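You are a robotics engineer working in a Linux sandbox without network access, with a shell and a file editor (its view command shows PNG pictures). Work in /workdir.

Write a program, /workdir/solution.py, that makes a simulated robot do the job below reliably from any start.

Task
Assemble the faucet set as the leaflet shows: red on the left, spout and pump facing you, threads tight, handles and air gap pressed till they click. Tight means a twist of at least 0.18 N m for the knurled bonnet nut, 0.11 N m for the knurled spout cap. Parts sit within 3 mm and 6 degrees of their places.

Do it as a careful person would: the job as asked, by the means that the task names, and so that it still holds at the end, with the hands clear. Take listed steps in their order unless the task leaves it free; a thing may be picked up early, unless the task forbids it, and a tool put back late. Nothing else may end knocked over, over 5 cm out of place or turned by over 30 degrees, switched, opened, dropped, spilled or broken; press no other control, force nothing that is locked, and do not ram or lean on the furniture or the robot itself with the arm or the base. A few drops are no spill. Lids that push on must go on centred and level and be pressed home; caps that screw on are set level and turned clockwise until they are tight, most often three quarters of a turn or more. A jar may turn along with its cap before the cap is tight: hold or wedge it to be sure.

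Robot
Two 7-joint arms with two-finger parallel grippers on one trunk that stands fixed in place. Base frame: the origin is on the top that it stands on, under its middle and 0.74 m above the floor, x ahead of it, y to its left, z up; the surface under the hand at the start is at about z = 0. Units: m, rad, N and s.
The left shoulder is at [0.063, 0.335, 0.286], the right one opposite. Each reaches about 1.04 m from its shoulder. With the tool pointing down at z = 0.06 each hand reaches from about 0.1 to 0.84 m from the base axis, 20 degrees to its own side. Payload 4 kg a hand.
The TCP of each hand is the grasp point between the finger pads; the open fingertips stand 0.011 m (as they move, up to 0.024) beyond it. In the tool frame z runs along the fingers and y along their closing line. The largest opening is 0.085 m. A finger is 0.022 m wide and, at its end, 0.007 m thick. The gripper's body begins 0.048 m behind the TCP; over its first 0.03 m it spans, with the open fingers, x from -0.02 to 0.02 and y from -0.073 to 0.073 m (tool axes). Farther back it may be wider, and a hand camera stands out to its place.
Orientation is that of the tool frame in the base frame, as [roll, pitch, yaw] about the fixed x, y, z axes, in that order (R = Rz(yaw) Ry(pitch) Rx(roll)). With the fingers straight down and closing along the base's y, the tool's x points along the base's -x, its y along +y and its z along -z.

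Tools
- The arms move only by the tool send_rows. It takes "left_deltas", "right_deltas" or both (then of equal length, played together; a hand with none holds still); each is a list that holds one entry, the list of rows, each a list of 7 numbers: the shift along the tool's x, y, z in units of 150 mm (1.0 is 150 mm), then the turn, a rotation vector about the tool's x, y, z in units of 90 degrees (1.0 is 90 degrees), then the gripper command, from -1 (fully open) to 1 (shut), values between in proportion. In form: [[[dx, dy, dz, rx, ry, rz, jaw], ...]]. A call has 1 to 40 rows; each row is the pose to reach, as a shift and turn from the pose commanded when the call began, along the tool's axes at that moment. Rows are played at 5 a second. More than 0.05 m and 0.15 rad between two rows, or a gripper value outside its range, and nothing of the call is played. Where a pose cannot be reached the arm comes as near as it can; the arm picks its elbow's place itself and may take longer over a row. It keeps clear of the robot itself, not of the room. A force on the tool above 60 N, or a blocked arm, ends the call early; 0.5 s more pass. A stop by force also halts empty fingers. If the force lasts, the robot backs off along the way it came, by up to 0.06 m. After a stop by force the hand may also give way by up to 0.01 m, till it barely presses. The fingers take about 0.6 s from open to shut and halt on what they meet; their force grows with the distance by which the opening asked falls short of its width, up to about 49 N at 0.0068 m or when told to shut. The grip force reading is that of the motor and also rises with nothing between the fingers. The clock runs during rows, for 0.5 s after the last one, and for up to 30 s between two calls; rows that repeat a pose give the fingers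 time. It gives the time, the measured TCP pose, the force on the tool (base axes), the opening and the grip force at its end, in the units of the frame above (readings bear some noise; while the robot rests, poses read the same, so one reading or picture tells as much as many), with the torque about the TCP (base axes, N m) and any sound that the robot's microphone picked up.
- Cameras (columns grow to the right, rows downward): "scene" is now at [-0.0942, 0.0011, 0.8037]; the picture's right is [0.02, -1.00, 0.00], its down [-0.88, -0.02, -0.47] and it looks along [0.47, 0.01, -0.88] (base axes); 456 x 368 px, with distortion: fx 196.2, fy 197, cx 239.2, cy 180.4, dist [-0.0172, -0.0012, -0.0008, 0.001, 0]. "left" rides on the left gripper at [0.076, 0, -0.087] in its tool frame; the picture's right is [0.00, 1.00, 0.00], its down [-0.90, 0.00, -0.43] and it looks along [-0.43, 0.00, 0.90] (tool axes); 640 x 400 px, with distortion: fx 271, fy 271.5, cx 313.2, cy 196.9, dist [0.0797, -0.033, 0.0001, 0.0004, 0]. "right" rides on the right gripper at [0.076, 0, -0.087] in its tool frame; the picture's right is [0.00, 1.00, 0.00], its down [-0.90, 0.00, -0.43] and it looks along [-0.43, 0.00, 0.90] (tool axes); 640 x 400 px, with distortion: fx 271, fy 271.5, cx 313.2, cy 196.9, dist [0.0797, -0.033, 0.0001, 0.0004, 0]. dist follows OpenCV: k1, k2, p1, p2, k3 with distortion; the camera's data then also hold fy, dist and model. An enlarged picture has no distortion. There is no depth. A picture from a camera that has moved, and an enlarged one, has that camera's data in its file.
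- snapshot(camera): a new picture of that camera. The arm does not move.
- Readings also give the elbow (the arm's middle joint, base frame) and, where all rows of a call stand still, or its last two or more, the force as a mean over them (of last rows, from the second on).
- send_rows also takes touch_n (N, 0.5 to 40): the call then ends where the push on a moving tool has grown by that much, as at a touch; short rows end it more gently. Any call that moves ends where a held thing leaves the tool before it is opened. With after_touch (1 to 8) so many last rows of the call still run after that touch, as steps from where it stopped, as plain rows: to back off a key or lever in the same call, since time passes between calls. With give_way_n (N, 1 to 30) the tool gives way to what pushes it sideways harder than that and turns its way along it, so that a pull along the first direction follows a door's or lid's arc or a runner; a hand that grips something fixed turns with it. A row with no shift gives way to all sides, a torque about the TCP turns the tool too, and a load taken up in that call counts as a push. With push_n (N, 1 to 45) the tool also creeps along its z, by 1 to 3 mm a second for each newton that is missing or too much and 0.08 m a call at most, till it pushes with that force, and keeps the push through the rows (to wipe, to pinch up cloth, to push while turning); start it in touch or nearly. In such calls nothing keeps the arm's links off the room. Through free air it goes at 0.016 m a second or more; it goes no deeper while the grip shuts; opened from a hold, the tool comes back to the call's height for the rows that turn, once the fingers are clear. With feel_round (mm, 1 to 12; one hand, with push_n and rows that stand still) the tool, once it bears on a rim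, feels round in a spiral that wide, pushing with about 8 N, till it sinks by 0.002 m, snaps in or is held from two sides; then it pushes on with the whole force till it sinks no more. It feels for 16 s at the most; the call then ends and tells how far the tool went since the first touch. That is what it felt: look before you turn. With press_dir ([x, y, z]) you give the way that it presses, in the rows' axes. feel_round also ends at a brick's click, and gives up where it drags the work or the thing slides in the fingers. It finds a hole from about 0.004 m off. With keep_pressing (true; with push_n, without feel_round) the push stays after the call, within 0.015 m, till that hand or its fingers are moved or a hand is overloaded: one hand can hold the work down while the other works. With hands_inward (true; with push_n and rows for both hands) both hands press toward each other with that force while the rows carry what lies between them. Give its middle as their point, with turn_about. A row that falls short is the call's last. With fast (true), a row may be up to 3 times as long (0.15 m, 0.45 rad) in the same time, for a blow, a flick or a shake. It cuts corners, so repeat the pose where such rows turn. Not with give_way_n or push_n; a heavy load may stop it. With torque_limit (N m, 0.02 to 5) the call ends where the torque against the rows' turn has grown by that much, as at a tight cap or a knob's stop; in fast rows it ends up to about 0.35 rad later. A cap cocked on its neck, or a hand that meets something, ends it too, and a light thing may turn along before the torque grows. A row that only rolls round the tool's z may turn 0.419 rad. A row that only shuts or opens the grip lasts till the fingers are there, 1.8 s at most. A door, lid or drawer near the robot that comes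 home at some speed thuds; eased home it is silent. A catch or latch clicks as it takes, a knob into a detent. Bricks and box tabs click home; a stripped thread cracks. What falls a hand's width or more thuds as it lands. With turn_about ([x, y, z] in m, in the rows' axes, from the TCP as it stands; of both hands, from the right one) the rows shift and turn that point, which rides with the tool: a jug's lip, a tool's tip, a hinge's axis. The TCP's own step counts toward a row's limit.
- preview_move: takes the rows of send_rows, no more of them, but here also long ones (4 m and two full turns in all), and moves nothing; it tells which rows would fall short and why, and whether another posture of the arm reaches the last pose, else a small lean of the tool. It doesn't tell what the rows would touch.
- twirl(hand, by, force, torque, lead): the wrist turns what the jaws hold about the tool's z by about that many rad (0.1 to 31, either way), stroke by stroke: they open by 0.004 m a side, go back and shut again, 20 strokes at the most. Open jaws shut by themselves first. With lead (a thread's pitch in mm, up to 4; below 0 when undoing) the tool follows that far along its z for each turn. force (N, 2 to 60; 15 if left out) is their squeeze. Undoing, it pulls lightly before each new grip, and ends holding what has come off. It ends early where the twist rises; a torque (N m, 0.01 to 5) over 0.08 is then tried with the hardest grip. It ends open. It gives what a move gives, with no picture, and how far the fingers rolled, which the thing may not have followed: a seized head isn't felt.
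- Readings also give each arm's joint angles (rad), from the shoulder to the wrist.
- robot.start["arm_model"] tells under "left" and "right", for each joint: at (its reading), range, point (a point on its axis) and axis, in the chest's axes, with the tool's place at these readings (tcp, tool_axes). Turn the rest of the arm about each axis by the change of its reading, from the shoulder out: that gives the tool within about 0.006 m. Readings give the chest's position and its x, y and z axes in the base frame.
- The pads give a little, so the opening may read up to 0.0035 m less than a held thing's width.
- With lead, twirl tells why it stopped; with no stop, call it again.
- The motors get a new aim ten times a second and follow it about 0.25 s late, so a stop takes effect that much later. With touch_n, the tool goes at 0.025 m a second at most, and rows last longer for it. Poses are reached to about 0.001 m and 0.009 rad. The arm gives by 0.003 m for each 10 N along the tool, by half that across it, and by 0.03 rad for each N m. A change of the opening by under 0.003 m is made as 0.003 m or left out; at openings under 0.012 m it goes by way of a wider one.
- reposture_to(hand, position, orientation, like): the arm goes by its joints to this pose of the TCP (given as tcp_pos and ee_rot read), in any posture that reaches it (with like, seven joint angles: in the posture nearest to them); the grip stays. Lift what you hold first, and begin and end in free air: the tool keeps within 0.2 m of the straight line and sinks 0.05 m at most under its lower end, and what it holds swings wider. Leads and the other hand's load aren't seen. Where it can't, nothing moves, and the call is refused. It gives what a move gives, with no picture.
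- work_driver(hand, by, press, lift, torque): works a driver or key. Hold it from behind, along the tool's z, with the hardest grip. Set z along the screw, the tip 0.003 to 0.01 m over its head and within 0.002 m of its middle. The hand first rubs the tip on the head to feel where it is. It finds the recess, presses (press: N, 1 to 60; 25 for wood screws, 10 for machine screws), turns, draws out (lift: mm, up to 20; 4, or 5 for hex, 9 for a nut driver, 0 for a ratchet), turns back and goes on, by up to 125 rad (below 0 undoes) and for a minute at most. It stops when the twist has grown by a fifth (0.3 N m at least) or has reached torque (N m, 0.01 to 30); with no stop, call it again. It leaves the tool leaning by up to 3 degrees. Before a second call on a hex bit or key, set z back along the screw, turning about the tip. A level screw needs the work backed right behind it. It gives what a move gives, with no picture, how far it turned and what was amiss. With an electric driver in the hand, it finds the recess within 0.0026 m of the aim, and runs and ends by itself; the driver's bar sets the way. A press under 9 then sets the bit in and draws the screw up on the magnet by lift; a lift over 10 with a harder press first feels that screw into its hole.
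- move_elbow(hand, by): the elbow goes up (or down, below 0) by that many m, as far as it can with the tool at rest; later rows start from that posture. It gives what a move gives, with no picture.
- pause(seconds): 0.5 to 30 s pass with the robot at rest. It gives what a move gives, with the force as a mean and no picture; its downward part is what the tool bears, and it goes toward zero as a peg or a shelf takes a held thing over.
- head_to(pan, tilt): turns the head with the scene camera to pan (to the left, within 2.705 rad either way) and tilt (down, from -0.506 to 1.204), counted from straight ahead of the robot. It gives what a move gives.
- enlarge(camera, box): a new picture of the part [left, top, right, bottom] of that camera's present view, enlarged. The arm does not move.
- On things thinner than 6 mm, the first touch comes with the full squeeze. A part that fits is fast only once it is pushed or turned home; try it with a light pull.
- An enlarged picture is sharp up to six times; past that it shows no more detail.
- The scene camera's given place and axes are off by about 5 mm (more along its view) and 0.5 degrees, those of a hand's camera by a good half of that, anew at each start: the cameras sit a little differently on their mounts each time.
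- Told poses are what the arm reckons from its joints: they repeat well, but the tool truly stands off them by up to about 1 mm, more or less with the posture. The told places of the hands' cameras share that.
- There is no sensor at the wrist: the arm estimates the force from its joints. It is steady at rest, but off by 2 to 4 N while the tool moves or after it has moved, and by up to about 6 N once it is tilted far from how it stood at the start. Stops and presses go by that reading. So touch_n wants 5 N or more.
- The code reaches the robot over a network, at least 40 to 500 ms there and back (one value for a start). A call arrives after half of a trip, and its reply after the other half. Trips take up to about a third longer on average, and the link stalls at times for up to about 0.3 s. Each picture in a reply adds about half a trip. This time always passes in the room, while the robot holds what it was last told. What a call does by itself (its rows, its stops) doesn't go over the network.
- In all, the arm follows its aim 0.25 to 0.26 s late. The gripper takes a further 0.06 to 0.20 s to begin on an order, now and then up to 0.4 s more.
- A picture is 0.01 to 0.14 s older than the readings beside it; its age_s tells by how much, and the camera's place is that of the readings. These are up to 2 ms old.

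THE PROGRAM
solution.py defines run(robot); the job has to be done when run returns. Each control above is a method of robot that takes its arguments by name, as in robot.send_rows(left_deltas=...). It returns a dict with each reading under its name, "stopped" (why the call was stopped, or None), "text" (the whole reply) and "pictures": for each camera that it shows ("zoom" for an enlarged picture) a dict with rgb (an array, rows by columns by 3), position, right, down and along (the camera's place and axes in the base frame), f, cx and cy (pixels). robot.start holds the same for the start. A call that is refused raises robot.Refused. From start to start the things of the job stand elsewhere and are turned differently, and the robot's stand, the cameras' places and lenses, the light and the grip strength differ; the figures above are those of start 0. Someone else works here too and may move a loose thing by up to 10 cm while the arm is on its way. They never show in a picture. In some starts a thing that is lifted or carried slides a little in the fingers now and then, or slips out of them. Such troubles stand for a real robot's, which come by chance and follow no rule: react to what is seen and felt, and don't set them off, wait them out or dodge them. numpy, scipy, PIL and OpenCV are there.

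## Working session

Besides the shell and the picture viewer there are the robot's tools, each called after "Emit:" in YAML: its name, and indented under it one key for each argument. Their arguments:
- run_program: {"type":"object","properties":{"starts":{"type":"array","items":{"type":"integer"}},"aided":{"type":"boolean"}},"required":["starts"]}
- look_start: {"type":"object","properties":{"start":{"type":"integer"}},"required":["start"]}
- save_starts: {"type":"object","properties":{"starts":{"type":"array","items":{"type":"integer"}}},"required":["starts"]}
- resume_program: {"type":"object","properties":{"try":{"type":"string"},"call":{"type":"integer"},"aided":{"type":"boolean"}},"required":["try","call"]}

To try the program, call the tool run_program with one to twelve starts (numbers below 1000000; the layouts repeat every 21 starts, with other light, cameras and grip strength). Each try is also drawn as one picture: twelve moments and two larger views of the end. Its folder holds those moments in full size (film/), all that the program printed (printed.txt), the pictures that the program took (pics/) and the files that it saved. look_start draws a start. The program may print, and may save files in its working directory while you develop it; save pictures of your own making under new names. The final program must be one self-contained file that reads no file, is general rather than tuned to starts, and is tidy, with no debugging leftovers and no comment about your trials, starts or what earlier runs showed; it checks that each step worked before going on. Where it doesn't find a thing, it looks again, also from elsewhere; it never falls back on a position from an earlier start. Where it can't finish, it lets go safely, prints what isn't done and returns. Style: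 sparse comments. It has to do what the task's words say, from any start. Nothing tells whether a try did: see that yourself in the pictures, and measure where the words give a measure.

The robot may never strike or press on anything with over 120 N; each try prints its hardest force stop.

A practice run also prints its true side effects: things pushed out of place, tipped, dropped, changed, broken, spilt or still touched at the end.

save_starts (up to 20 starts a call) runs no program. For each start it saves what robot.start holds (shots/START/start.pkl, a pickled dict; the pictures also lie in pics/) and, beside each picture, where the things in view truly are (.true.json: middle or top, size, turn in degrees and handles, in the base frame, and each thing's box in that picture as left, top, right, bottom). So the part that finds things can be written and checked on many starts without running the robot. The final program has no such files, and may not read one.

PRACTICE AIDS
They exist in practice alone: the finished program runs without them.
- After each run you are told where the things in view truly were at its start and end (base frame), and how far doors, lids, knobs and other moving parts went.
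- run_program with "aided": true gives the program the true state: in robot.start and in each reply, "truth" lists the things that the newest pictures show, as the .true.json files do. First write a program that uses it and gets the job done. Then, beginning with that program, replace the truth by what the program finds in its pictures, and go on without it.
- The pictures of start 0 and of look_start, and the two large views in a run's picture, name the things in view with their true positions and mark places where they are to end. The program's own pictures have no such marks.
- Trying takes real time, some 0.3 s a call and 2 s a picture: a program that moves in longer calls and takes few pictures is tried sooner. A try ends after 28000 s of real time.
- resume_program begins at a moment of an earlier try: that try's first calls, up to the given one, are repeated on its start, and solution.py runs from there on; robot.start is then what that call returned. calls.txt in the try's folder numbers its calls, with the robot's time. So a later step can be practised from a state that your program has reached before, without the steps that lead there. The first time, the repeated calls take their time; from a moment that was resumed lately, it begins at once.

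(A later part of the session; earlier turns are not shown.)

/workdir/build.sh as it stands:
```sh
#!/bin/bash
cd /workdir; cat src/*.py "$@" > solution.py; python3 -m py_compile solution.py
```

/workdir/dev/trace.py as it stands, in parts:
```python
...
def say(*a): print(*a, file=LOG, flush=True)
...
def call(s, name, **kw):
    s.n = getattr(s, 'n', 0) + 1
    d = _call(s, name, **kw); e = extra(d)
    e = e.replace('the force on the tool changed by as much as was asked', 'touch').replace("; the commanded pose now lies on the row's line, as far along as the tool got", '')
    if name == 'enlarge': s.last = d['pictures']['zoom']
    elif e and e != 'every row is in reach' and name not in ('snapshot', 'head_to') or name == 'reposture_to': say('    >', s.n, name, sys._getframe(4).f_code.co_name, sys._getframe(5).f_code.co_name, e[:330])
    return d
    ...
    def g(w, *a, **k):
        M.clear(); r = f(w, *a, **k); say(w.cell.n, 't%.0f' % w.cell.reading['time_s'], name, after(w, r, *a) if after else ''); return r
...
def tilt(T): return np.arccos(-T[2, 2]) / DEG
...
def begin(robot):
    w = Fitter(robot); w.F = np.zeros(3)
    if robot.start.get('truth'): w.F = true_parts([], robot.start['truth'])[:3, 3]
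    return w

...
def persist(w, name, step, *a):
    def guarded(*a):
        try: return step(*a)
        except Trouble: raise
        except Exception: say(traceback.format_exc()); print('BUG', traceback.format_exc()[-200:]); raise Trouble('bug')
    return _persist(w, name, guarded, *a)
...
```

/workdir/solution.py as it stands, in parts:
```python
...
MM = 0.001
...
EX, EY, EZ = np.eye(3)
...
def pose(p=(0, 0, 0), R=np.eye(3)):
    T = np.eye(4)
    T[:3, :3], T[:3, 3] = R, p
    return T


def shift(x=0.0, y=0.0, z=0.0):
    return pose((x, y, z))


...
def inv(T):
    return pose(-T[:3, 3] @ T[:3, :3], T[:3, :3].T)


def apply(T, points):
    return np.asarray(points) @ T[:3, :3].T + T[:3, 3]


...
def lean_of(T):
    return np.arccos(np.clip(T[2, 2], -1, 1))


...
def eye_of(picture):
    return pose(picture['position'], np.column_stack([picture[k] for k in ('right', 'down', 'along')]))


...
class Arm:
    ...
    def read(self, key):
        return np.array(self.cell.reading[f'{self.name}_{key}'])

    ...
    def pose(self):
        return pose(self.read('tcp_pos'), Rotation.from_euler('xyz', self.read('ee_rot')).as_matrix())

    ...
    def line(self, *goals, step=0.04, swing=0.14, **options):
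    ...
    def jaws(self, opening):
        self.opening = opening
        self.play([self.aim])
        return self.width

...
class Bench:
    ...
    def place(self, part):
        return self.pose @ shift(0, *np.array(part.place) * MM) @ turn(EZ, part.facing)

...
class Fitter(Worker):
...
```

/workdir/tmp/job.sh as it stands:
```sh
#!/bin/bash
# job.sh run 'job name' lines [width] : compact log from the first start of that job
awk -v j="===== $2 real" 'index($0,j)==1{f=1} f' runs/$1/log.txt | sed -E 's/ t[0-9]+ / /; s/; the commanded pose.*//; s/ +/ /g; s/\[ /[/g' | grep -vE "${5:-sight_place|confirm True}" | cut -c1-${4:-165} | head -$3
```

```bash
cd /workdir && sed -n 1,231p src/20_shapes.py | grep -n -A22 "def pump_shape\|def collar_shape\|def finger_blocks\|def tip_reach\|def hand_points"
```

```text
97:def tip_reach(width):
98-    """How far the fingertips stand beyond the TCP at this opening."""
99-    return np.sqrt(0.0575 ** 2 - (width / 2 - 0.0055) ** 2) - 0.0328
100-
101-
102-def by_millimetre(build):
103-    cached = functools.cache(build)
104-    return lambda width: cached(int(np.clip(round(width / MM), 0, 85)) * MM)
105-
106-
107:def finger_blocks(width):
108-    """Pad, pad holder and link of a finger, each as half width, thickness, back end and front end."""
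109-    tip = tip_reach(width) / MM
110-    return [(11, 7, tip - 37, tip), (9, 13, tip - 33, tip - 7), (19, 32, -50, tip - 33)]
111-
112-
113-@by_millimetre
114-def finger_shape(width):
115-    shape = Shape(2)
116-    for (half, thick, low, high), side in itertools.product(finger_blocks(width), (-1, 1)):
117-        shape.block(ANY, (0, side * (width / MM + thick) / 2), (half, thick / 2), low, high)
118-    return shape
119-
120-
121-def pad_shape(width):
122-    """The edges of the finger pads that the hand's camera sees."""
123-    tip, shape = tip_reach(width) / MM, Shape()
124-    for side in (-1, 1):
125-        y = side * (width / 2 / MM + np.array([-0.07, 1.42, 6.54]))
126-        lines = [((10.8, at, tip - 34), (10.8, at, tip - 4), EX, EY) for at in y]
127-        lines += [((10.8, y[1], z), (10.8, y[2], z), EX, EZ) for z in (tip - 3.2, tip - 37.1)]
128-        lines += [((-10.8, y[0], tip - 34), (-10.8, y[0], tip - 5), EX, -side * EY),
129-                  ((-7, y[0], tip), (7, y[0], tip), EZ, -side * EY)]
--
136:def hand_points(width):
137-    """Points on the hand, its camera and the wrist, with 3 mm to spare behind the fingers."""
138-    body = Shape(8).block(ANY, (0, 0), (23, 67 + width / MM / 10), -100, -43)
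139-    body.block(ANY, (-7, 0), (51, 42), -150, -76, 20).block(ANY, (70, 0), (32, 20), -125, -73)
140-    body.lathe(ANY, [(48, -330), (48, -150)])
141-    return np.vstack([finger_shape(width).hull(0.004), body.hull(0.01)])
142-
143-
144-@functools.cache
145-def limb_shape(length):
146-    return Shape(8).lathe(ANY, [(0, -50), (68, -50), (68, length + 50), (0, length + 50)])
147-
148-
149-def cartridge_shape(colour):
150-    shape = Shape().lathe(colour, [(0, 0), (9.4, 0), (10, 0.6), (10, 25.3), (13.5, 25.3), (13.5, 29.4), (7, 29.4)])
151-    return shape.lathe(ANY, [(7, 29.4), (7, 40.8), (5.5, 42.4), (4.35, 42.4), (4.35, 62.4), (3.2, 63.6), (0, 63.6)])
152-
153-
154-def handle_shape(colour):
155-    shape = Shape().lathe(CHROME, [(0, 22), (22, 22), (22, 0), (25, 0), (24.3, 27), (20.5, 33), (11.4, 41),
156-                                   (10.5, 47), (11.9, 52), (11.9, 64.3), (9, 67.3), (7.4, 67.3)])
157-    for d in (EX, EY, -EX, -EY):
158-        shape.lathe(CHROME, [(4.1, 11.5), (5.4, 28.2), (4.7, 29), (0, 29)], pointing(EZ * 58.5, d))
--
170:def pump_shape():
171-    shape = Shape().lathe(GREY, [(0, 0), (3, 0), (3, 45), (5, 45), (7.1, 47), (7.1, 75)])
172-    shape.lathe(CHROME, [(7.1, 75), (13, 75), (13, 107), (11.3, 109), (0, 109)])
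173-    return shape.tube(CHROME, [(13, 100.5), (49, 101.2), (57, 100.5), (63, 97.5), (67.5, 93.3)], 3.5)
174-
175-
176-def nut_shape():
177-    return Shape().lathe(BRASS, [(16.8, 0), (20.25, 0), (20.25, 17.3), (19.8, 18), (7.5, 18), (7.5, 14), (8.5, 13),
178-                                 (15.8, 13), (15.8, 1), (16.8, 0)]).seam(20.25, 13.5)
179-
180-
181-def plate_shape():
182-    return Shape(1.2).block(CHROME, (0, 0), (130, 28), 0, 20, 12, 1, [(-100, 0, 17), (0, 0, 13.5), (100, 0, 17)])
183-
184-
185-def spout_cap_shape():
186-    shape = Shape().lathe(CHROME, [(0, 10), (5, 10), (5, 1.3), (6.3, 0), (18.3, 0), (18.3, 10.7), (17.3, 16), (16.7, 17),
187-                                   (11.7, 21.6), (0, 24)]).seam(18.3, 10.7)
188-    shape.dome = shape.skin[shape.skin[:, 2] > 0.0125, :3]
189-    return shape
190-
191-
192-def gap_cap_shape():
--
202:def collar_shape():
203-    return Shape().lathe(CHROME, [(7.5, 0), (12.6, 0), (12.6, 18), (19.9, 18), (19.9, 35.2), (19.3, 36), (9.5, 36),
204-                                  (7.5, 34), (7.5, 0)])
205-
206-
207-def valve_shape():
208-    """The valve body and the air gap, about the foot of the spout's post."""
209-    shape = Shape().block(BRASS, (0, 0), (14, 114), 87, 92, 3, 3)
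210-    for y in (-0.1, 0.1):
211-        shape.lathe(BRASS, [(14.8, 92), (14.8, 109.5), (15.4, 110), (15.4, 118.2), (14.5, 119), (11.9, 119),
212-                            (10.6, 117.5), (10.6, 94), (0, 94)], shift(y=y))
213-    shape.lathe(BRASS, [(12.3, 92), (12.3, 165), (9.5, 168), (4.8, 168), (4.8, 178), (3.7, 179), (0, 179)])
214-    shape.seam(12.3, 115).seam(12.3, 154.5)
215-    return shape.lathe(GREY, [(20, 84), (20, 87), (14, 87), (14, 117), (12, 119), (0, 119)], shift(y=-0.178))
216-
217-
218-def deck_shape():
219-    return Shape(2).block(GREY, (0, 0), (60, 220), 64, 84, holes=[(0, 178, 13.5)])
220-
221-
222-def jig_shape():
223-    """The deck's feet and the holders that are screwed to the bench beside it."""
224-    shape = Shape(2).lathe(WOOD, [(11, 10), (11, 35), (0, 35)], shift(0.155, -0.385))
```

```bash
cd /workdir && cat dev/t6.py dev/truth.py | head -60; tmp/job.sh 019_start94 'soap pump' 200 200 | grep -B12 -A3 -m1 'sink True'; tmp/job.sh 016_start73 'soap pump' 200 200 | grep -B8 -A3 -m1 'sink True'; grep -h "sink True" runs/01[1-9]_*/log.txt | grep -E "TRUE \[ *-?[0-9]+\. +1[5-9][0-9]\. +(8|9)[0-9]\.\]" | grep -v "tilt [0-3]\?[0-9] off" | cut -c1-170
```

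```text
class Late(BaseException): pass
_c2 = Cell.call
def _timed(s, name, **kw):
    if s.reading['time_s'] > 4500: raise Late()
    return _c2(s, name, **kw)
Cell.call = _timed
def run(robot):
    w = begin(robot)
    try: w.work()
    except Late: print('LATE')
    except Exception: say(traceback.format_exc()); print(traceback.format_exc()[-300:])
    finally: print('real %.0f sim %.0f' % (time.time() - T0, w.cell.reading['time_s']), [p.name for p in w.bench.parts if not p.fitted])
TN = {'spout': 'swivel spout', 'spout cap': 'knurled spout cap', 'hot handle': 'hot faucet handle', 'cold handle': 'cold faucet handle', 'pump collar': 'soap pump collar', 'hot bonnet nut': 'knurled bonnet nut', 'cold bonnet nut': 'knurled bonnet nut'}
def true_mid(part):
    P = part.shape.skin[:, :3]
    return {'spout': np.array([0.082, 0, 0.048]), 'soap pump': np.array([0.0305, 0, 0.0545])}.get(part.name, (P.min(0) + P.max(0)) / 2)
def true_pose(part, t):
    yaw = t['yaw'] * DEG
    if part.name == 'spout': R = turn(EZ, yaw - np.pi / 2) @ turn(EY, t['tilt'] * DEG)
    elif part.name == 'soap pump': R = turn(EZ, yaw - np.pi / 2) if t['tilt'] < 45 else turn(EZ, yaw + np.pi) @ turn(EY, 7.5 * DEG) @ turn(EX, -np.pi / 2)
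    else: R = turn(EZ, yaw)
    return pose(t['centre']) @ R @ pose(-true_mid(part))
def true_parts(parts, things):
    for part in parts:
        l = sorted([t for t in things if t['name'] == TN.get(part.name, part.name)], key=lambda t: -t['centre'][1] * part.place[0])
        if l and not (part.name == 'cold bonnet nut' and len(l) == 1): part.pose = true_pose(part, l[0])
    sp = [t for t in things if t['name'] == 'swivel spout'][0]['centre']
    return shift(round(sp[0] - 0.071, 3), sp[1] + 0.385)
616 approach left w0 open 0 tilt 30 cost 13.7 6.2 seats False at [561. 502.9 29.6] slide [-71.2 0. 0. ]
618 reach_in miss [0.4 -0.4 0.1]
 > 626 reposture_to jump travel 
631 approach left w26 open 40 tilt 15 cost 5.0 0.3 seats True at [391. 514.1 28.7] slide [0. 0. 0.]
633 reach_in miss [0.1 0.5 -0.1]
637 load w25.7 moved [-0.1 1.4 0.2] [-0.2 -0. 0.4] like 0.93 1.00 0.75 w6.9 #0 err[-0.6 -1.1 0.2] lean 90/90
641 load w25.7 moved [-0. 0. -0.] [0. 0. 0.] like 0.86 0.77 0.75 w6.1 #0 err[1.2 -0.6 -0.5] lean 0/0
645 load w25.7 moved [-0.5 -0.2 0.3] [0.2 0. -0.3] like 0.95 0.73 0.75 w6.8 #1 err[1.3 -0.7 0.4] lean 0/0
 feel went [-1.8 -1.2 -69. ] tip 103.8 foot 40.6 F [-1.1 -2.4 -0.1] [34. -9. 21.]
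 > 648 send_rows play line stopped in row 9 (left hand): touch
 feel went [-0.4 0. -9.5] tip 94.3 foot 31.2 F [-2.8 -1.6 0.6] [22. -3. 39.]
650 load w25.7 moved [2.5 -0.2 -2.2] [-0.1 2.2 0.5] like 0.76 0.75 0.45 w3.4 #3 / 0.75 0.75 0.44 w3.3 #0 err[1.7 2.8 -1.5] lean 2/0
650 sink True tilt 75 off [0.3 5.5 -9.9] F [-3. -1.6 -1.2] TRUE [-32. 179. 86.] yaw -90.0 tilt 0 z [0.032, 0.141]
 > 652 send_rows play line heard: thud
657 inspect False like 0.53 0.78 0.61 w1.4 #3 / 0.33 0.54 1.00 w-0.4 #0 off [0.6 -1.3 -0.1] lean 0.2 yaw 0.8 TRUE [132. 64. 15.] yaw -161.0 tilt 98 z [-0.012, 0.042]
!!!!! 657 soap pump it does not sit right
830 reach_in miss [-0.1 -0. -0. ]
841 approach left w26 open 40 tilt 15 cost 5.0 1.1 seats True at [410.9 511.4 28.7] slide [0. 0. 0.]
843 reach_in miss [0.9 0.4 -0.1]
847 load w25.6 moved [-0.1 -0.9 0.3] [0.1 -0.2 -0.1] like 0.93 0.98 0.75 #0 err[-1.2 0.5 -0.4] lean 90/90
851 load w25.6 moved [1.2 0.1 0.3] [-0.1 0.6 0. ] like 0.92 0.61 0.75 #1 err[-0.7 -0.2 1. ] lean 1/0
855 load w25.6 moved [-0. 0. -0.] [0. 0. 0.] like 0.94 0.51 0.75 #0 err[-1.1 0. 0.5] lean 0/0
 feel went [-0.7 -0.5 -67.8] tip 104.3 foot 40.5 F [-2.4 5.6 -1. ] [-20. 18. 53.]
858 load w25.6 moved [-0. 0. -0.] [0. 0. 0.] like 0.86 0.71 0.48 #0 err[-1. 0.1 0.2] lean 0/1
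858 sink True tilt 76 off [-0.3 -0.5 -0. ] F [-2.4 5.6 -1. ] TRUE [-31. 176. 95.] yaw -90.0 tilt 1 z [0.04, 0.15]
 > 860 send_rows play line heard: thud
865 inspect False like 0.52 0.80 0.61 #3 / 0.35 0.46 1.00 #0 off [-0.4 -1.8 -0.1] lean 0.3 yaw 0.6 TRUE [170. 60. 34.] yaw -142.0 tilt 91 z [-0.005, 0.073]
!!!!! 865 soap pump it does not sit right
575 t1438 sink True tilt 75 off [ 0.5 -0.  -4.9] F [ 1.2 -1.7  4.7] TRUE [-29. 180.  91.] yaw -90.0 tilt 0 z [0.037, 0.146]
1183 t2541 sink True tilt 42 off [-0.8  0.1  0.4] F [ 0.9 -0.1 -3.8] TRUE [-31. 179.  95.] yaw -90.0 tilt 3 z [0.039, 0.15]
858 t1718 sink True tilt 76 off [-0.3 -0.5 -0. ] F [-2.4  5.6 -1. ] TRUE [-31. 176.  95.] yaw -90.0 tilt 1 z [0.04, 0.15]
807 t1265 sink True tilt 60 off [ 0.   0.4 -0.5] F [-2.6  0.9  2.3] TRUE [-30. 177.  96.] yaw -90.0 tilt 0 z [0.041, 0.15]
1653 t2929 sink True tilt 60 off [ 0.9  0.2 -0.1] F [-2.4 -1.9  1.3] TRUE [-30. 178.  94.] yaw -90.0 tilt 1 z [0.039, 0.149]
640 t1488 sink True tilt 59 off [ -1.9 -12.9  -6.9] F [-1.5 -0.9 -2.1] TRUE [-30. 177.  86.] yaw -90.0 tilt 1 z [0.031, 0.14]
596 t1434 sink True tilt 60 off [ 0.8  0.2 -3.9] F [-1.8  2.7  0.1] TRUE [-31. 177.  89.] yaw -90.0 tilt 0 z [0.034, 0.143]
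598 t1235 sink True tilt 89 off [ 0.3  0.2 -7.7] F [-3.  -4.9 -1.2] TRUE [-27. 165.  87.] yaw -61.0 tilt 0 z [0.033, 0.142]
1065 t2551 sink True tilt 60 off [-0.4 -7.1 -1.8] F [ 3.  -2.7  0.2] TRUE [-30. 178.  92.] yaw -90.0 tilt 0 z [0.037, 0.147]
677 t1679 sink True tilt 45 off [ 0.1  0.1 -2.8] F [ 1.   2.6 -1.2] TRUE [-30. 178.  92.] yaw -91.0 tilt 0 z [0.037, 0.146]
632 t1704 sink True tilt 76 off [ 0.6 -0.2 -1.2] F [ 0.5 -0.3  2. ] TRUE [-30. 177.  93.] yaw -90.0 tilt 1 z [0.038, 0.148]
582 t1436 sink True tilt 58 off [-0.9  0.6 -8.8] F [-0.3  0.3  1. ] TRUE [-31. 178.  85.] yaw -90.0 tilt 2 z [0.03, 0.14]
644 t1441 sink True tilt 45 off [ 0.6  0.9 -3. ] F [-1.1 -2.1  0.6] TRUE [-29. 178.  91.] yaw -90.0 tilt 0 z [0.037, 0.146]
650 t1436 sink True tilt 75 off [ 0.3  5.5 -9.9] F [-3.  -1.6 -1.2] TRUE [-32. 179.  86.] yaw -90.0 tilt 0 z [0.032, 0.141]
```

```bash
cd /workdir && cat > dev/t7.py <<'EOF'
def peek(w, arm, tag):
    d = w.cell.call('enlarge', camera='scene', box=w.box)
    cv2.imwrite('e%04d.jpg' % w.cell.n, d['pictures']['zoom']['rgb'][:, :, ::-1])
    out = []
    for t in d.get('truth') or []:
        if t['name'] in ('soap pump', 'soap pump collar'): out.append('%s %s yaw %s tilt %s z %s' % (t['name'][5:], (np.array(t['centre']) - w.F) / MM, t['yaw'], t['tilt'], t['foot_top_z']))
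    say(w.cell.n, tag, 'w%.1f' % (arm.width / MM), 'tcp', (arm.pose[:3, 3] - w.F) / MM, 'F', arm.force, ' | '.join(out))
    return out
def run(robot):
    w = begin(robot)
    named = {p.name: p for p in w.bench.parts}; pump = named['soap pump']
    try:
        w.persist('start', w.clear_hands); w.persist('survey', w.survey)
        pic = w.cell.call('snapshot', camera='scene')['pictures']['scene']; p = apply(inv(eye_of(pic)), w.bench.place(pump)[:3, 3] + EZ * 0.08)
        u, v = pic['cx'] + pic['f'] * p[0] / p[2], pic['cy'] + pic['f'] * p[1] / p[2]; w.box = [int(u - 38), int(v - 30), int(u + 38), int(v + 31)]
        w.persist('collar', w.install, named['pump collar'])
        keep = [g for g in pump.grips if not g.seats or 70 < tilt(g.tool) < 80]
        pump.__dict__['grips'] = keep
        _rel = Fitter.release; state = dict(n=0)
        def release(w, arm, opening):
            if arm.load is not pump or (arm.pose @ arm.held)[2, 3] < 0.02 or lean_of(arm.pose @ arm.held) > 0.3: return _rel(w, arm, opening)
            T0, held = arm.aim, arm.held; arm.load = None; pump.pose = arm.pose @ held
            say('tool', arm.pose[:3, :3].round(2).tolist())
            for rep, (stepmm, speed) in enumerate([(3, 3), (6, 12), (12, 12), (35, 12)]):
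                peek(w, arm, 'before')
                arm.jaws(opening); peek(w, arm, 'opened')
                for i in range(int(np.ceil(35 / stepmm))):
                    arm.line(arm.aim @ shift(z=-stepmm * MM), step=speed * MM); out = peek(w, arm, 'back %d' % i)
                if not out or 'tilt 0' not in out[0] and 'tilt 1 ' not in out[0] and 'tilt 2 ' not in out[0]: break
                break
            raise Late()
        Fitter.release = release
        w.persist('pump', w.install, pump)
    except Late: pass
    except Exception: say(traceback.format_exc()); print(traceback.format_exc()[-300:])
class Late(BaseException): pass
EOF
./build.sh dev/truth.py dev/trace.py dev/t7.py && python3 -c "import ast;ast.parse(open('solution.py').read())"
```

```text
(no output)
```

Emit:
run_program:
  starts: [91,70,49]
  aided: true

```text
start 91: the program ran to its end; ended at 420 s after 186 calls; force stops 0; side effects: none; picture: runs/020_start91/film.png
truly, at the start (base frame, m): hot cartridge middle [0.184, 0.05, 0.032], turned -1.0 degrees; cold cartridge middle [0.476, -0.285, 0.032], turned 126.0 degrees; deck plate middle [0.182, -0.111, 0.01], turned -93.0 degrees; swivel spout middle [0.386, -0.435, 0.056], turned -90.0 degrees; soap pump collar middle [0.075, 0.214, 0.018], turned -45.0 degrees; soap pump middle [0.462, 0.389, 0.009], turned 158.0 degrees; knurled bonnet nut middle [0.22, 0.441, 0.009], turned 45.0 degrees; hot faucet handle middle [0.375, 0.25, 0.034], turned -123.0 degrees; knurled bonnet nut middle [0.372, -0.499, 0.009], turned 48.0 degrees; cold faucet handle middle [0.461, -0.207, 0.034], turned 37.0 degrees; knurled spout cap middle [0.422, -0.367, 0.012], turned -134.0 degrees; air gap cap middle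 [0.087, 0.042, 0.009], turned -144.0 degrees; air gap cover middle [0.566, -0.445, 0.023], turned -123.0 degrees; leaflet middle [0.628, -0.018, 0.133], turned -88.0 degrees
truly, at the end (base frame, m): hot cartridge middle [0.184, 0.05, 0.032], turned -1.0 degrees; cold cartridge middle [0.476, -0.285, 0.032], turned 126.0 degrees; deck plate middle [0.182, -0.111, 0.01], turned -93.0 degrees; swivel spout middle [0.386, -0.435, 0.056], turned -90.0 degrees; soap pump collar middle [0.314, 0.129, 0.084], turned 31.0 degrees; soap pump middle [0.301, 0.156, 0.082], turned -153.0 degrees; knurled bonnet nut middle [0.22, 0.441, 0.009], turned 45.0 degrees; hot faucet handle middle [0.375, 0.25, 0.034], turned -123.0 degrees; knurled bonnet nut middle [0.372, -0.499, 0.009], turned 48.0 degrees; cold faucet handle middle [0.461, -0.207, 0.034], turned 37.0 degrees; knurled spout cap middle [0.422, -0.367, 0.012], turned -134.0 degrees; air gap cap middle [0.087, 0.042, 0.009], turned -144.0 degrees; air gap cover middle [0.566, -0.445, 0.023], turned -123.0 degrees; leaflet middle [0.628, -0.018, 0.133], turned -88.0 degrees; pocket screw box middle [0.45, 0.51, 0.038], turned 5.0 degrees

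start 70: the program ran to its end; ended at 735 s after 345 calls; force stops 0; side effects: fc pump is still touched; picture: runs/020_start70/film.png
truly, at the start (base frame, m): hot cartridge middle [0.184, 0.05, 0.032], turned -1.0 degrees; cold cartridge middle [0.476, -0.285, 0.032], turned 126.0 degrees; deck plate middle [0.182, -0.111, 0.01], turned -93.0 degrees; swivel spout middle [0.386, -0.435, 0.056], turned -90.0 degrees; soap pump collar middle [0.075, 0.214, 0.018], turned -45.0 degrees; soap pump middle [0.462, 0.389, 0.009], turned 158.0 degrees; knurled bonnet nut middle [0.22, 0.441, 0.009], turned 45.0 degrees; hot faucet handle middle [0.375, 0.25, 0.034], turned -123.0 degrees; knurled bonnet nut middle [0.372, -0.499, 0.009], turned 48.0 degrees; cold faucet handle middle [0.461, -0.207, 0.034], turned 37.0 degrees; knurled spout cap middle [0.422, -0.367, 0.012], turned -134.0 degrees; air gap cap middle [0.087, 0.042, 0.009], turned -144.0 degrees; air gap cover middle [0.566, -0.445, 0.023], turned -123.0 degrees; leaflet middle [0.628, -0.018, 0.133], turned -88.0 degrees
truly, at the end (base frame, m): hot cartridge middle [0.184, 0.05, 0.032], turned -1.0 degrees; cold cartridge middle [0.476, -0.285, 0.032], turned 126.0 degrees; deck plate middle [0.182, -0.111, 0.01], turned -93.0 degrees; swivel spout middle [0.386, -0.435, 0.056], turned -90.0 degrees; soap pump collar middle [0.315, 0.128, 0.085], turned 145.0 degrees; soap pump middle [0.317, 0.158, 0.089], turned 175.0 degrees; knurled bonnet nut middle [0.22, 0.441, 0.009], turned 45.0 degrees; hot faucet handle middle [0.375, 0.25, 0.034], turned -123.0 degrees; knurled bonnet nut middle [0.372, -0.499, 0.009], turned 48.0 degrees; cold faucet handle middle [0.461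, -0.207, 0.034], turned 37.0 degrees; knurled spout cap middle [0.422, -0.367, 0.012], turned -134.0 degrees; air gap cap middle [0.087, 0.042, 0.009], turned -144.0 degrees; air gap cover middle [0.566, -0.445, 0.023], turned -123.0 degrees; leaflet middle [0.628, -0.018, 0.133], turned -88.0 degrees; pocket screw box middle [0.45, 0.51, 0.038], turned 5.0 degrees
collar: the fingers did not get it
collar: it does not go on
collar: it slipped out of the fingers

start 49: the program ran to its end; ended at 356 s after 171 calls; force stops 0; side effects: none; picture: runs/020_start49/film.png
truly, at the start (base frame, m): hot cartridge middle [0.184, 0.05, 0.032], turned -1.0 degrees; cold cartridge middle [0.476, -0.285, 0.032], turned 126.0 degrees; deck plate middle [0.182, -0.111, 0.01], turned -93.0 degrees; swivel spout middle [0.386, -0.435, 0.056], turned -90.0 degrees; soap pump collar middle [0.075, 0.214, 0.018], turned -45.0 degrees; soap pump middle [0.462, 0.389, 0.009], turned 158.0 degrees; knurled bonnet nut middle [0.22, 0.441, 0.009], turned 45.0 degrees; hot faucet handle middle [0.375, 0.25, 0.034], turned -123.0 degrees; knurled bonnet nut middle [0.372, -0.499, 0.009], turned 48.0 degrees; cold faucet handle middle [0.461, -0.207, 0.034], turned 37.0 degrees; knurled spout cap middle [0.422, -0.367, 0.012], turned -134.0 degrees; air gap cap middle [0.087, 0.042, 0.009], turned -144.0 degrees; air gap cover middle [0.566, -0.445, 0.023], turned -123.0 degrees; leaflet middle [0.628, -0.018, 0.133], turned -88.0 degrees
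truly, at the end (base frame, m): hot cartridge middle [0.184, 0.05, 0.032], turned -1.0 degrees; cold cartridge middle [0.476, -0.285, 0.032], turned 126.0 degrees; deck plate middle [0.182, -0.111, 0.01], turned -93.0 degrees; swivel spout middle [0.386, -0.435, 0.056], turned -90.0 degrees; soap pump collar middle [0.317, 0.131, 0.093], turned -107.0 degrees; soap pump middle [0.33, 0.157, 0.081], turned 152.0 degrees; knurled bonnet nut middle [0.22, 0.441, 0.009], turned 45.0 degrees; hot faucet handle middle [0.375, 0.25, 0.034], turned -123.0 degrees; knurled bonnet nut middle [0.372, -0.499, 0.009], turned 48.0 degrees; cold faucet handle middle [0.461, -0.207, 0.034], turned 37.0 degrees; knurled spout cap middle [0.422, -0.367, 0.012], turned -134.0 degrees; air gap cap middle [0.087, 0.042, 0.009], turned -144.0 degrees; air gap cover middle [0.566, -0.445, 0.023], turned -123.0 degrees; leaflet middle [0.628, -0.018, 0.133], turned -88.0 degrees; pocket screw box middle [0.45, 0.51, 0.038], turned 5.0 degrees
```

```bash
cd /workdir && for s in 91 70 49; do echo == $s; grep -A16 "^tool" runs/020_start$s/log.txt | sed -E 's/ +/ /g; s/\[ /[/g' | cut -c1-210; grep "sink True" runs/020_start$s/log.txt | tail -1; done
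```

```text
== 91
tool [[-0.15, -0.79, -0.6], [-0.2, 0.62, -0.76], [0.97, 0.0, -0.25]]
160 before w25.6 tcp [9. 189.9 119.9] F [0.6 -0.5 1.5] pump collar [-1. 177. 84.] yaw 30.0 tilt 0 z [0.066, 0.102] | pump [-27. 193. 86.] yaw -121.0 tilt 0 z [0.032, 0.141]
162 opened w32.3 tcp [9.1 189.8 119.8] F [1.1 -0.8 1.4] pump collar [-1. 178. 84.] yaw 31.0 tilt 0 z [0.066, 0.102] | pump [-27. 194. 83.] yaw -120.0 tilt 1 z [0.028, 0.138]
164 back 0 w32.3 tcp [11. 192.3 120.1] F [-0.5 -0.5 1.5] pump collar [-1. 178. 84.] yaw 31.0 tilt 0 z [0.066, 0.102] | pump [-27. 195. 84.] yaw -123.0 tilt 1 z [0.029, 0.139]
166 back 1 w32.3 tcp [12. 194.6 121.1] F [-0.6 -0.5 0. ] pump collar [-1. 179. 84.] yaw 31.0 tilt 0 z [0.066, 0.102] | pump [-25. 198. 85.] yaw -129.0 tilt 2 z [0.03, 0.14]
168 back 2 w32.3 tcp [14.3 196.7 122.5] F [0.5 -0.1 1.2] pump collar [-1. 179. 84.] yaw 31.0 tilt 0 z [0.066, 0.102] | pump [-22. 202. 86.] yaw -137.0 tilt 2 z [0.03, 0.142]
170 back 3 w32.3 tcp [16.5 199. 122.9] F [-0.2 -0.6 -0.1] pump collar [-1. 179. 84.] yaw 31.0 tilt 0 z [0.066, 0.102] | pump [-19. 204. 86.] yaw -143.0 tilt 3 z [0.03, 0.142]
172 back 4 w32.3 tcp [18. 201.3 123.8] F [-0.4 -0.9 -0.1] pump collar [-1. 179. 84.] yaw 31.0 tilt 0 z [0.066, 0.102] | pump [-18. 204. 87.] yaw -145.0 tilt 3 z [0.03, 0.143]
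174 back 5 w32.3 tcp [19.5 203.7 124.5] F [-1.2 -1.3 0.9] pump collar [-1. 179. 84.] yaw 31.0 tilt 0 z [0.066, 0.102] | pump [-16. 205. 87.] yaw -149.0 tilt 3 z [0.03, 0.143]
176 back 6 w32.3 tcp [21.6 205.8 125. ] F [-1.2 -0.6 0.1] pump collar [0. 179. 84.] yaw 31.0 tilt 0 z [0.066, 0.102] | pump [-15. 206. 87.] yaw -152.0 tilt 3 z [0.03, 0.144]
178 back 7 w32.3 tcp [23. 208.4 126.5] F [-0.8 -1.1 1.4] pump collar [-1. 179. 84.] yaw 31.0 tilt 0 z [0.066, 0.102] | pump [-13. 207. 88.] yaw -155.0 tilt 4 z [0.03, 0.145]
180 back 8 w32.3 tcp [24.6 210.7 126.5] F [-0.8 -0.7 1.3] pump collar [-1. 179. 84.] yaw 31.0 tilt 0 z [0.066, 0.102] | pump [-14. 206. 82.] yaw -153.0 tilt 0 z [0.027, 0.136]
182 back 9 w32.3 tcp [26.7 213.1 127.5] F [-0.9 -1.2 1.7] pump collar [-1. 179. 84.] yaw 31.0 tilt 0 z [0.066, 0.102] | pump [-14. 206. 82.] yaw -153.0 tilt 0 z [0.027, 0.136]
184 back 10 w32.3 tcp [28.2 215.2 128.6] F [-1.2 -1.1 2.3] pump collar [-1. 179. 84.] yaw 31.0 tilt 0 z [0.066, 0.102] | pump [-14. 206. 82.] yaw -153.0 tilt 0 z [0.027, 0.136]
186 back 11 w32.3 tcp [30.2 217.7 129.4] F [-0.5 0.3 0.4] pump collar [-1. 179. 84.] yaw 31.0 tilt 0 z [0.066, 0.102] | pump [-14. 206. 82.] yaw -153.0 tilt 0 z [0.027, 0.136]
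159 t391 sink True tilt 75 off [ 0.1  0.9 -8.5] F [ 0.6 -0.5  1.5] TRUE [-27. 193.  86.] yaw -121.0 tilt 0 z [0.032, 0.141]
== 70
tool [[-0.15, -0.78, -0.6], [-0.18, 0.62, -0.76], [0.97, -0.0, -0.24]]
319 before w25.5 tcp [11.1 191.1 119. ] F [-0.8 1.3 1.6] pump collar [1. 179. 84.] yaw 149.0 tilt 0 z [0.066, 0.102] | pump [-25. 194. 86.] yaw -120.0 tilt 0 z [0.031, 0.141]
321 opened w32.0 tcp [11.1 191.1 119. ] F [-0.8 1.3 1.6] pump collar [0. 179. 84.] yaw 149.0 tilt 0 z [0.066, 0.102] | pump [-26. 195. 83.] yaw -121.0 tilt 1 z [0.029, 0.138]
323 back 0 w32.0 tcp [12.5 193.9 120.1] F [-2.7 0. 0.4] pump collar [0. 179. 84.] yaw 148.0 tilt 0 z [0.066, 0.102] | pump [-25. 198. 84.] yaw -128.0 tilt 1 z [0.029, 0.14]
325 back 1 w32.0 tcp [14.7 196. 120.6] F [-2.7 1.1 1.1] pump collar [0. 179. 84.] yaw 148.0 tilt 0 z [0.066, 0.102] | pump [-22. 200. 85.] yaw -134.0 tilt 3 z [0.029, 0.141]
327 back 2 w32.0 tcp [16.1 198.5 121. ] F [-2.1 -2. 0.6] pump collar [0. 179. 84.] yaw 148.0 tilt 0 z [0.066, 0.102] | pump [-19. 203. 85.] yaw -142.0 tilt 2 z [0.03, 0.141]
329 back 3 w32.0 tcp [18.3 200.5 122.4] F [-2.6 -0.1 -0.3] pump collar [0. 179. 84.] yaw 148.0 tilt 0 z [0.066, 0.102] | pump [-17. 205. 86.] yaw -146.0 tilt 3 z [0.03, 0.142]
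331 back 4 w32.0 tcp [19.7 202.3 121.9] F [-1.2 -0.1 1.3] pump collar [-1. 179. 84.] yaw 148.0 tilt 0 z [0.066, 0.102] | pump [-16. 206. 86.] yaw -150.0 tilt 3 z [0.03, 0.143]
333 back 5 w32.0 tcp [21.4 205. 122.7] F [-4. -0.2 1. ] pump collar [-1. 179. 84.] yaw 147.0 tilt 0 z [0.066, 0.102] | pump [-14. 207. 86.] yaw -153.0 tilt 3 z [0.029, 0.143]
335 back 6 w32.0 tcp [23.6 207.2 124. ] F [-4.3 -1.2 0. ] pump collar [-1. 179. 84.] yaw 144.0 tilt 0 z [0.066, 0.102] | pump [-13. 207. 87.] yaw -157.0 tilt 3 z [0.03, 0.144]
337 back 7 w32.0 tcp [25.7 209.6 124.7] F [-3.8 -0.7 -0.7] pump collar [0. 179. 84.] yaw 143.0 tilt 0 z [0.066, 0.102] | pump [-11. 208. 87.] yaw -159.0 tilt 4 z [0.03, 0.144]
339 back 8 w32.0 tcp [27.6 211.8 125. ] F [-4.1 -1.2 1.1] pump collar [0. 178. 85.] yaw 146.0 tilt 4 z [0.065, 0.105] | pump [1. 208. 88.] yaw 177.0 tilt 7 z [0.028, 0.148]
341 back 9 w32.0 tcp [29.3 214.6 126.2] F [-6.8 -0.6 0.5] pump collar [0. 178. 85.] yaw 145.0 tilt 4 z [0.066, 0.105] | pump [1. 208. 88.] yaw 177.0 tilt 7 z [0.029, 0.148]
343 back 10 w32.0 tcp [30.8 216.9 127. ] F [-4.2 -1.3 -0.7] pump collar [0. 178. 85.] yaw 145.0 tilt 3 z [0.066, 0.104] | pump [2. 209. 89.] yaw 176.0 tilt 6 z [0.03, 0.148]
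345 back 11 w32.0 tcp [32.9 218.8 127.8] F [-4.3 -1. 0.5] pump collar [0. 178. 85.] yaw 145.0 tilt 3 z [0.066, 0.105] | pump [2. 208. 89.] yaw 175.0 tilt 7 z [0.03, 0.148]
318 t713 sink True tilt 76 off [ 0.3 -0.3 -9.6] F [-0.8  1.3  1.6] TRUE [-25. 194.  86.] yaw -120.0 tilt 0 z [0.031, 0.141]
== 49
tool [[-0.16, -0.8, -0.58], [-0.21, 0.6, -0.77], [0.96, 0.0, -0.26]]
145 before w25.5 tcp [10. 190.1 119.7] F [2. -0.1 -1.3] pump collar [1. 178. 84.] yaw 44.0 tilt 0 z [0.066, 0.102] | pump [-25. 193. 87.] yaw -120.0 tilt 0 z [0.033, 0.142]
147 opened w32.0 tcp [10. 190. 119.6] F [2.2 -0.1 -0.8] pump collar [0. 178. 84.] yaw 45.0 tilt 0 z [0.066, 0.102] | pump [-27. 194. 84.] yaw -120.0 tilt 0 z [0.029, 0.138]
149 back 0 w32.0 tcp [11.4 192.1 120.4] F [2.2 -1.2 0.3] pump collar [-1. 179. 84.] yaw 45.0 tilt 0 z [0.066, 0.102] | pump [-26. 197. 84.] yaw -126.0 tilt 1 z [0.029, 0.14]
151 back 1 w32.0 tcp [13.5 194.3 121. ] F [0.6 -0.7 -0.6] pump collar [-1. 179. 84.] yaw 45.0 tilt 0 z [0.066, 0.102] | pump [-23. 200. 85.] yaw -132.0 tilt 2 z [0.03, 0.141]
153 back 2 w32.0 tcp [15.1 196.8 122. ] F [0.7 0.8 -1.6] pump collar [-1. 179. 84.] yaw 44.0 tilt 0 z [0.066, 0.102] | pump [-20. 203. 86.] yaw -140.0 tilt 2 z [0.03, 0.141]
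155 back 3 w32.0 tcp [17. 199.3 122.6] F [1.1 -0.3 -0.1] pump collar [-1. 179. 84.] yaw 44.0 tilt 0 z [0.066, 0.102] | pump [-17. 205. 86.] yaw -147.0 tilt 2 z [0.031, 0.142]
157 back 4 w32.0 tcp [18. 201. 123.7] F [0.4 0.5 -2.1] pump collar [-1. 179. 84.] yaw 44.0 tilt 0 z [0.066, 0.102] | pump [-17. 205. 87.] yaw -149.0 tilt 2 z [0.031, 0.142]
159 back 5 w32.0 tcp [20.1 203.5 124.5] F [0.9 -1. 0.1] pump collar [-1. 179. 84.] yaw 44.0 tilt 0 z [0.066, 0.102] | pump [-15. 206. 87.] yaw -152.0 tilt 2 z [0.032, 0.143]
161 back 6 w32.0 tcp [21.9 206.3 125.6] F [-0.3 -1.3 0.3] pump collar [-1. 179. 84.] yaw 43.0 tilt 0 z [0.066, 0.102] | pump [-14. 206. 88.] yaw -154.0 tilt 4 z [0.031, 0.145]
163 back 7 w32.0 tcp [24. 207.5 126.3] F [2.4 0.9 0.8] pump collar [-1. 179. 84.] yaw 41.0 tilt 0 z [0.066, 0.102] | pump [-13. 207. 88.] yaw -156.0 tilt 4 z [0.031, 0.145]
165 back 8 w32.5 tcp [26. 210. 127.4] F [1.2 -0.6 0.8] pump collar [3. 175. 95.] yaw -64.0 tilt 19 z [0.07, 0.12] | pump [13. 203. 102.] yaw 166.0 tilt 21 z [0.038, 0.166]
167 back 9 w32.5 tcp [27. 212.3 128.1] F [1.7 -0.9 0.6] pump collar [2. 181. 93.] yaw -107.0 tilt 17 z [0.069, 0.117] | pump [15. 207. 81.] yaw 152.0 tilt 17 z [0.017, 0.146]
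169 back 10 w32.5 tcp [29.5 215.4 128.2] F [0.7 0. -0.1] pump collar [2. 181. 93.] yaw -107.0 tilt 17 z [0.069, 0.117] | pump [15. 207. 81.] yaw 152.0 tilt 17 z [0.017, 0.146]
171 back 11 w32.0 tcp [31.1 217.5 128.9] F [1.3 -0.5 0.2] pump collar [2. 181. 93.] yaw -107.0 tilt 17 z [0.069, 0.117] | pump [15. 207. 81.] yaw 152.0 tilt 17 z [0.017, 0.146]
144 t334 sink True tilt 75 off [ 0.3  0.  -7.5] F [ 2.  -0.1 -1.3] TRUE [-25. 193.  87.] yaw -120.0 tilt 0 z [0.033, 0.142]
```

```bash
cd /workdir && tmp/job.sh 019_start102 'soap pump' 50 200 XXXX; tmp/job.sh 019_start84 'soap pump' 40 200 XXXX | tail -22
```

```text
===== soap pump real 1375
575 confirm True like 0.97 0.99 0.70 w9.1 #0 err[-0.3 0.4 -0.1] lean 90/90
579 confirm True like 0.93 0.99 0.39 w7.2 #0 err[-0.4 1.3 0. ] lean 90/90
579 approach left w26 open 40 tilt 0 cost 9.3 0.3 seats True at [470.9 640.9 29.2] slide [0. 0. 0.]
581 reach_in miss [-0.4 0. 0.3]
585 load w25.5 moved [0.3 0.3 0.1] [0.2 0.6 -0.1] like 0.95 1.00 0.66 w7.7 #0 err[-0.6 0.4 -0.5] lean 89/90
589 load w25.5 moved [-0. -0. 0.] [0. 0. 0.] like 0.85 0.69 0.98 w8.5 #0 err[-0.2 -1.3 0. ] lean 0/1
590 sight_place shift [0.7 1. -0. ] 0.56
593 load w25.5 moved [-0.2 -0.6 -0.3] [0.6 -0.2 0.1] like 0.90 0.70 0.97 w9.5 #1 err[0.3 -0.1 -1.1] lean 0/1
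594 sight_place shift [-0.4 1.6 -0.1] 0.75
 feel went [-0.7 0.6 -67.4] tip 97.9 foot 40.3 F [-3.5 -3.8 -1.2] [-29. -30. 73.]
 > 596 send_rows play line stopped in row 9 (left hand): touch
 feel went [0. 0. -8.9] tip 89.0 foot 31.4 F [-3.5 -2.5 0.6] [-4. -5. 72.]
598 load w25.5 moved [-0. -0. -0.] [0. 0. 0.] like 0.89 1.00 0.76 w8.2 #0 err[0.4 -0.5 -0.3] lean 0/0
598 sink True tilt 89 off [0.3 0.2 -7.7] F [-3. -4.9 -1.2] TRUE [-27. 165. 87.] yaw -61.0 tilt 0 z [0.033, 0.142]
601 inspect True like 0.76 0.87 0.76 w5.4 #0 off [0.1 -1. -0.8] lean 0.0 yaw 32.7 TRUE [-28. 193. 82.] yaw -117.0 tilt 0 z [0.027, 0.136]
605 sight_place shift [-0.4 1.5 -0. ] 0.66
 > 608 send_rows play line stopped in row 10 (left hand): touch
!!!!! 608 soap pump the fingers met something on the way down
===== soap pump real 1443
614 sight_place shift [-0.6 0.2 0. ] 0.72
 > 617 send_rows play line stopped in row 10 (left hand): touch
!!!!! 617 soap pump the fingers met something on the way down
===== soap pump real 1460
623 sight_place shift [-0.5 0. 0.1] 0.70
 > 626 send_rows play line stopped in row 10 (left hand): touch
!!!!! 626 soap pump the fingers met something on the way down
===== soap pump real 1471
633 sight_place shift [-1.6 0.7 -0. ] 0.64
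 > 636 send_rows play line stopped in row 9 (left hand): touch
!!!!! 636 soap pump the fingers met something on the way down
===== soap pump real 1486
 > 642 reposture_to jump travel 
643 sight_place shift [0.6 0.8 -0.1] 0.72
 > 646 send_rows play line stopped in row 8 (left hand): touch
!!!!! 646 soap pump the fingers met something on the way down
===== soap pump real 1501
652 sight_place shift [-0.6 1.4 -0. ] 0.62
 > 655 send_rows play line stopped in row 11 (left hand): touch
!!!!! 655 soap pump the fingers met something on the way down
===== soap pump real 1511
662 sight_place shift [-0.1 0.2 0. ] 0.73
 > 665 send_rows play line stopped in row 9 (left hand): touch
!!!!! 665 soap pump the fingers met something on the way down
===== soap pump real 1528
 > 671 reposture_to jump travel 
672 sight_place shift [0.7 1.1 -0.1] 0.73
 > 675 send_rows play line stopped in row 8 (left hand): touch
!!!!! 675 soap pump the fingers met something on the way down
===== soap pump real 1542
583 reach_in miss [-0.1 -0.2 -0.7]
587 load w25.6 moved [0.2 -0.7 0.4] [0.1 0.1 -0.1] like 0.93 0.99 0.75 w7.7 #0 err[1.8 1.5 0.4] lean 90/90
591 load w25.6 moved [1. 0.5 1.7] [-0.2 -0.6 0.1] like 0.92 0.88 0.76 w7.4 #1 err[1.6 0.2 0.1] lean 1/0
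592 sight_place shift [-0.4 0.9 -0.1] 0.90
595 load w25.6 moved [0.7 0.3 -0. ] [-0.1 0.7 -0. ] like 0.95 0.88 0.76 w7.6 #1 err[1. 0.7 0.3] lean 1/1
596 sight_place shift [0.5 1. -0.1] 0.85
 feel went [2. -0.8 -68.8] tip 105.3 foot 39.4 F [2. -1.6 4.6] [4. 68. 5.]
 feel went [0.6 0.6 -11.3] tip 94.0 foot 28.2 F [1.9 -0.5 6.9] [3. 28. 9.]
600 load w25.6 moved [-0. -0. 0.] [0. 0. 0.] like 0.58 0.86 0.38 w1.3 #0 err[1.5 0.6 -0.3] lean 0/1
600 sink True tilt 76 off [1.8 0.2 -11.8] F [1.4 -1.9 6.9] TRUE [1. 209. 83.] yaw 180.0 tilt 1 z [0.029, 0.138]
603 inspect True like 0.72 0.58 0.48 w3.7 #4 off [0.6 -1.3 -0.6] lean 0.6 yaw -51.6 TRUE [-19. 203. 82.] yaw -144.0 tilt 0 z [0.027, 0.136]
608 sight_place shift [-1.1 1. 0. ] 0.67
 > 611 send_rows play line right hand out of reach, approached as far as the arm can: row 1 (row 1: joint 4, 6 at its end (1 is at the shoulder); short by 0.003 m and 0.017 rad)
!!!!! 611 soap pump the fingers met something on the way down
 > 613 send_rows play line right hand out of reach, approached as far as the arm can: row 1 (row 1: joint 4, 6 at its end (1 is at the shoulder); short by 0.007 m and 0.0 rad)
===== soap pump real 1611
621 sight_place shift [-2.4 -1. 0. ] 0.72
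624 reach_in miss [-0.3 0.1 0.5]
629 inspect True like 0.96 0.99 0.86 w7.8 #0 off [1.6 0.4 -1. ] lean 0.1 yaw -1.5 TRUE [-32. 179. 82.] yaw -92.0 tilt 0 z [0.027, 0.136]
633 inspect True like 0.98 1.00 0.71 w8.6 #0 off [-0. 0.6 -2. ] lean 0.6 yaw -1.2 TRUE [-82. 2. 151.] yaw -91.0 tilt 1 z [0.101, 0.201]
637 inspect True like 0.97 1.00 1.00 w9.9 #0 off [1.5 0.1 -2.1] lean 0.2 yaw -1.3 TRUE [-32. 179. 82.] yaw -92.0 tilt 0 z [0.027, 0.136]
637 review 
```

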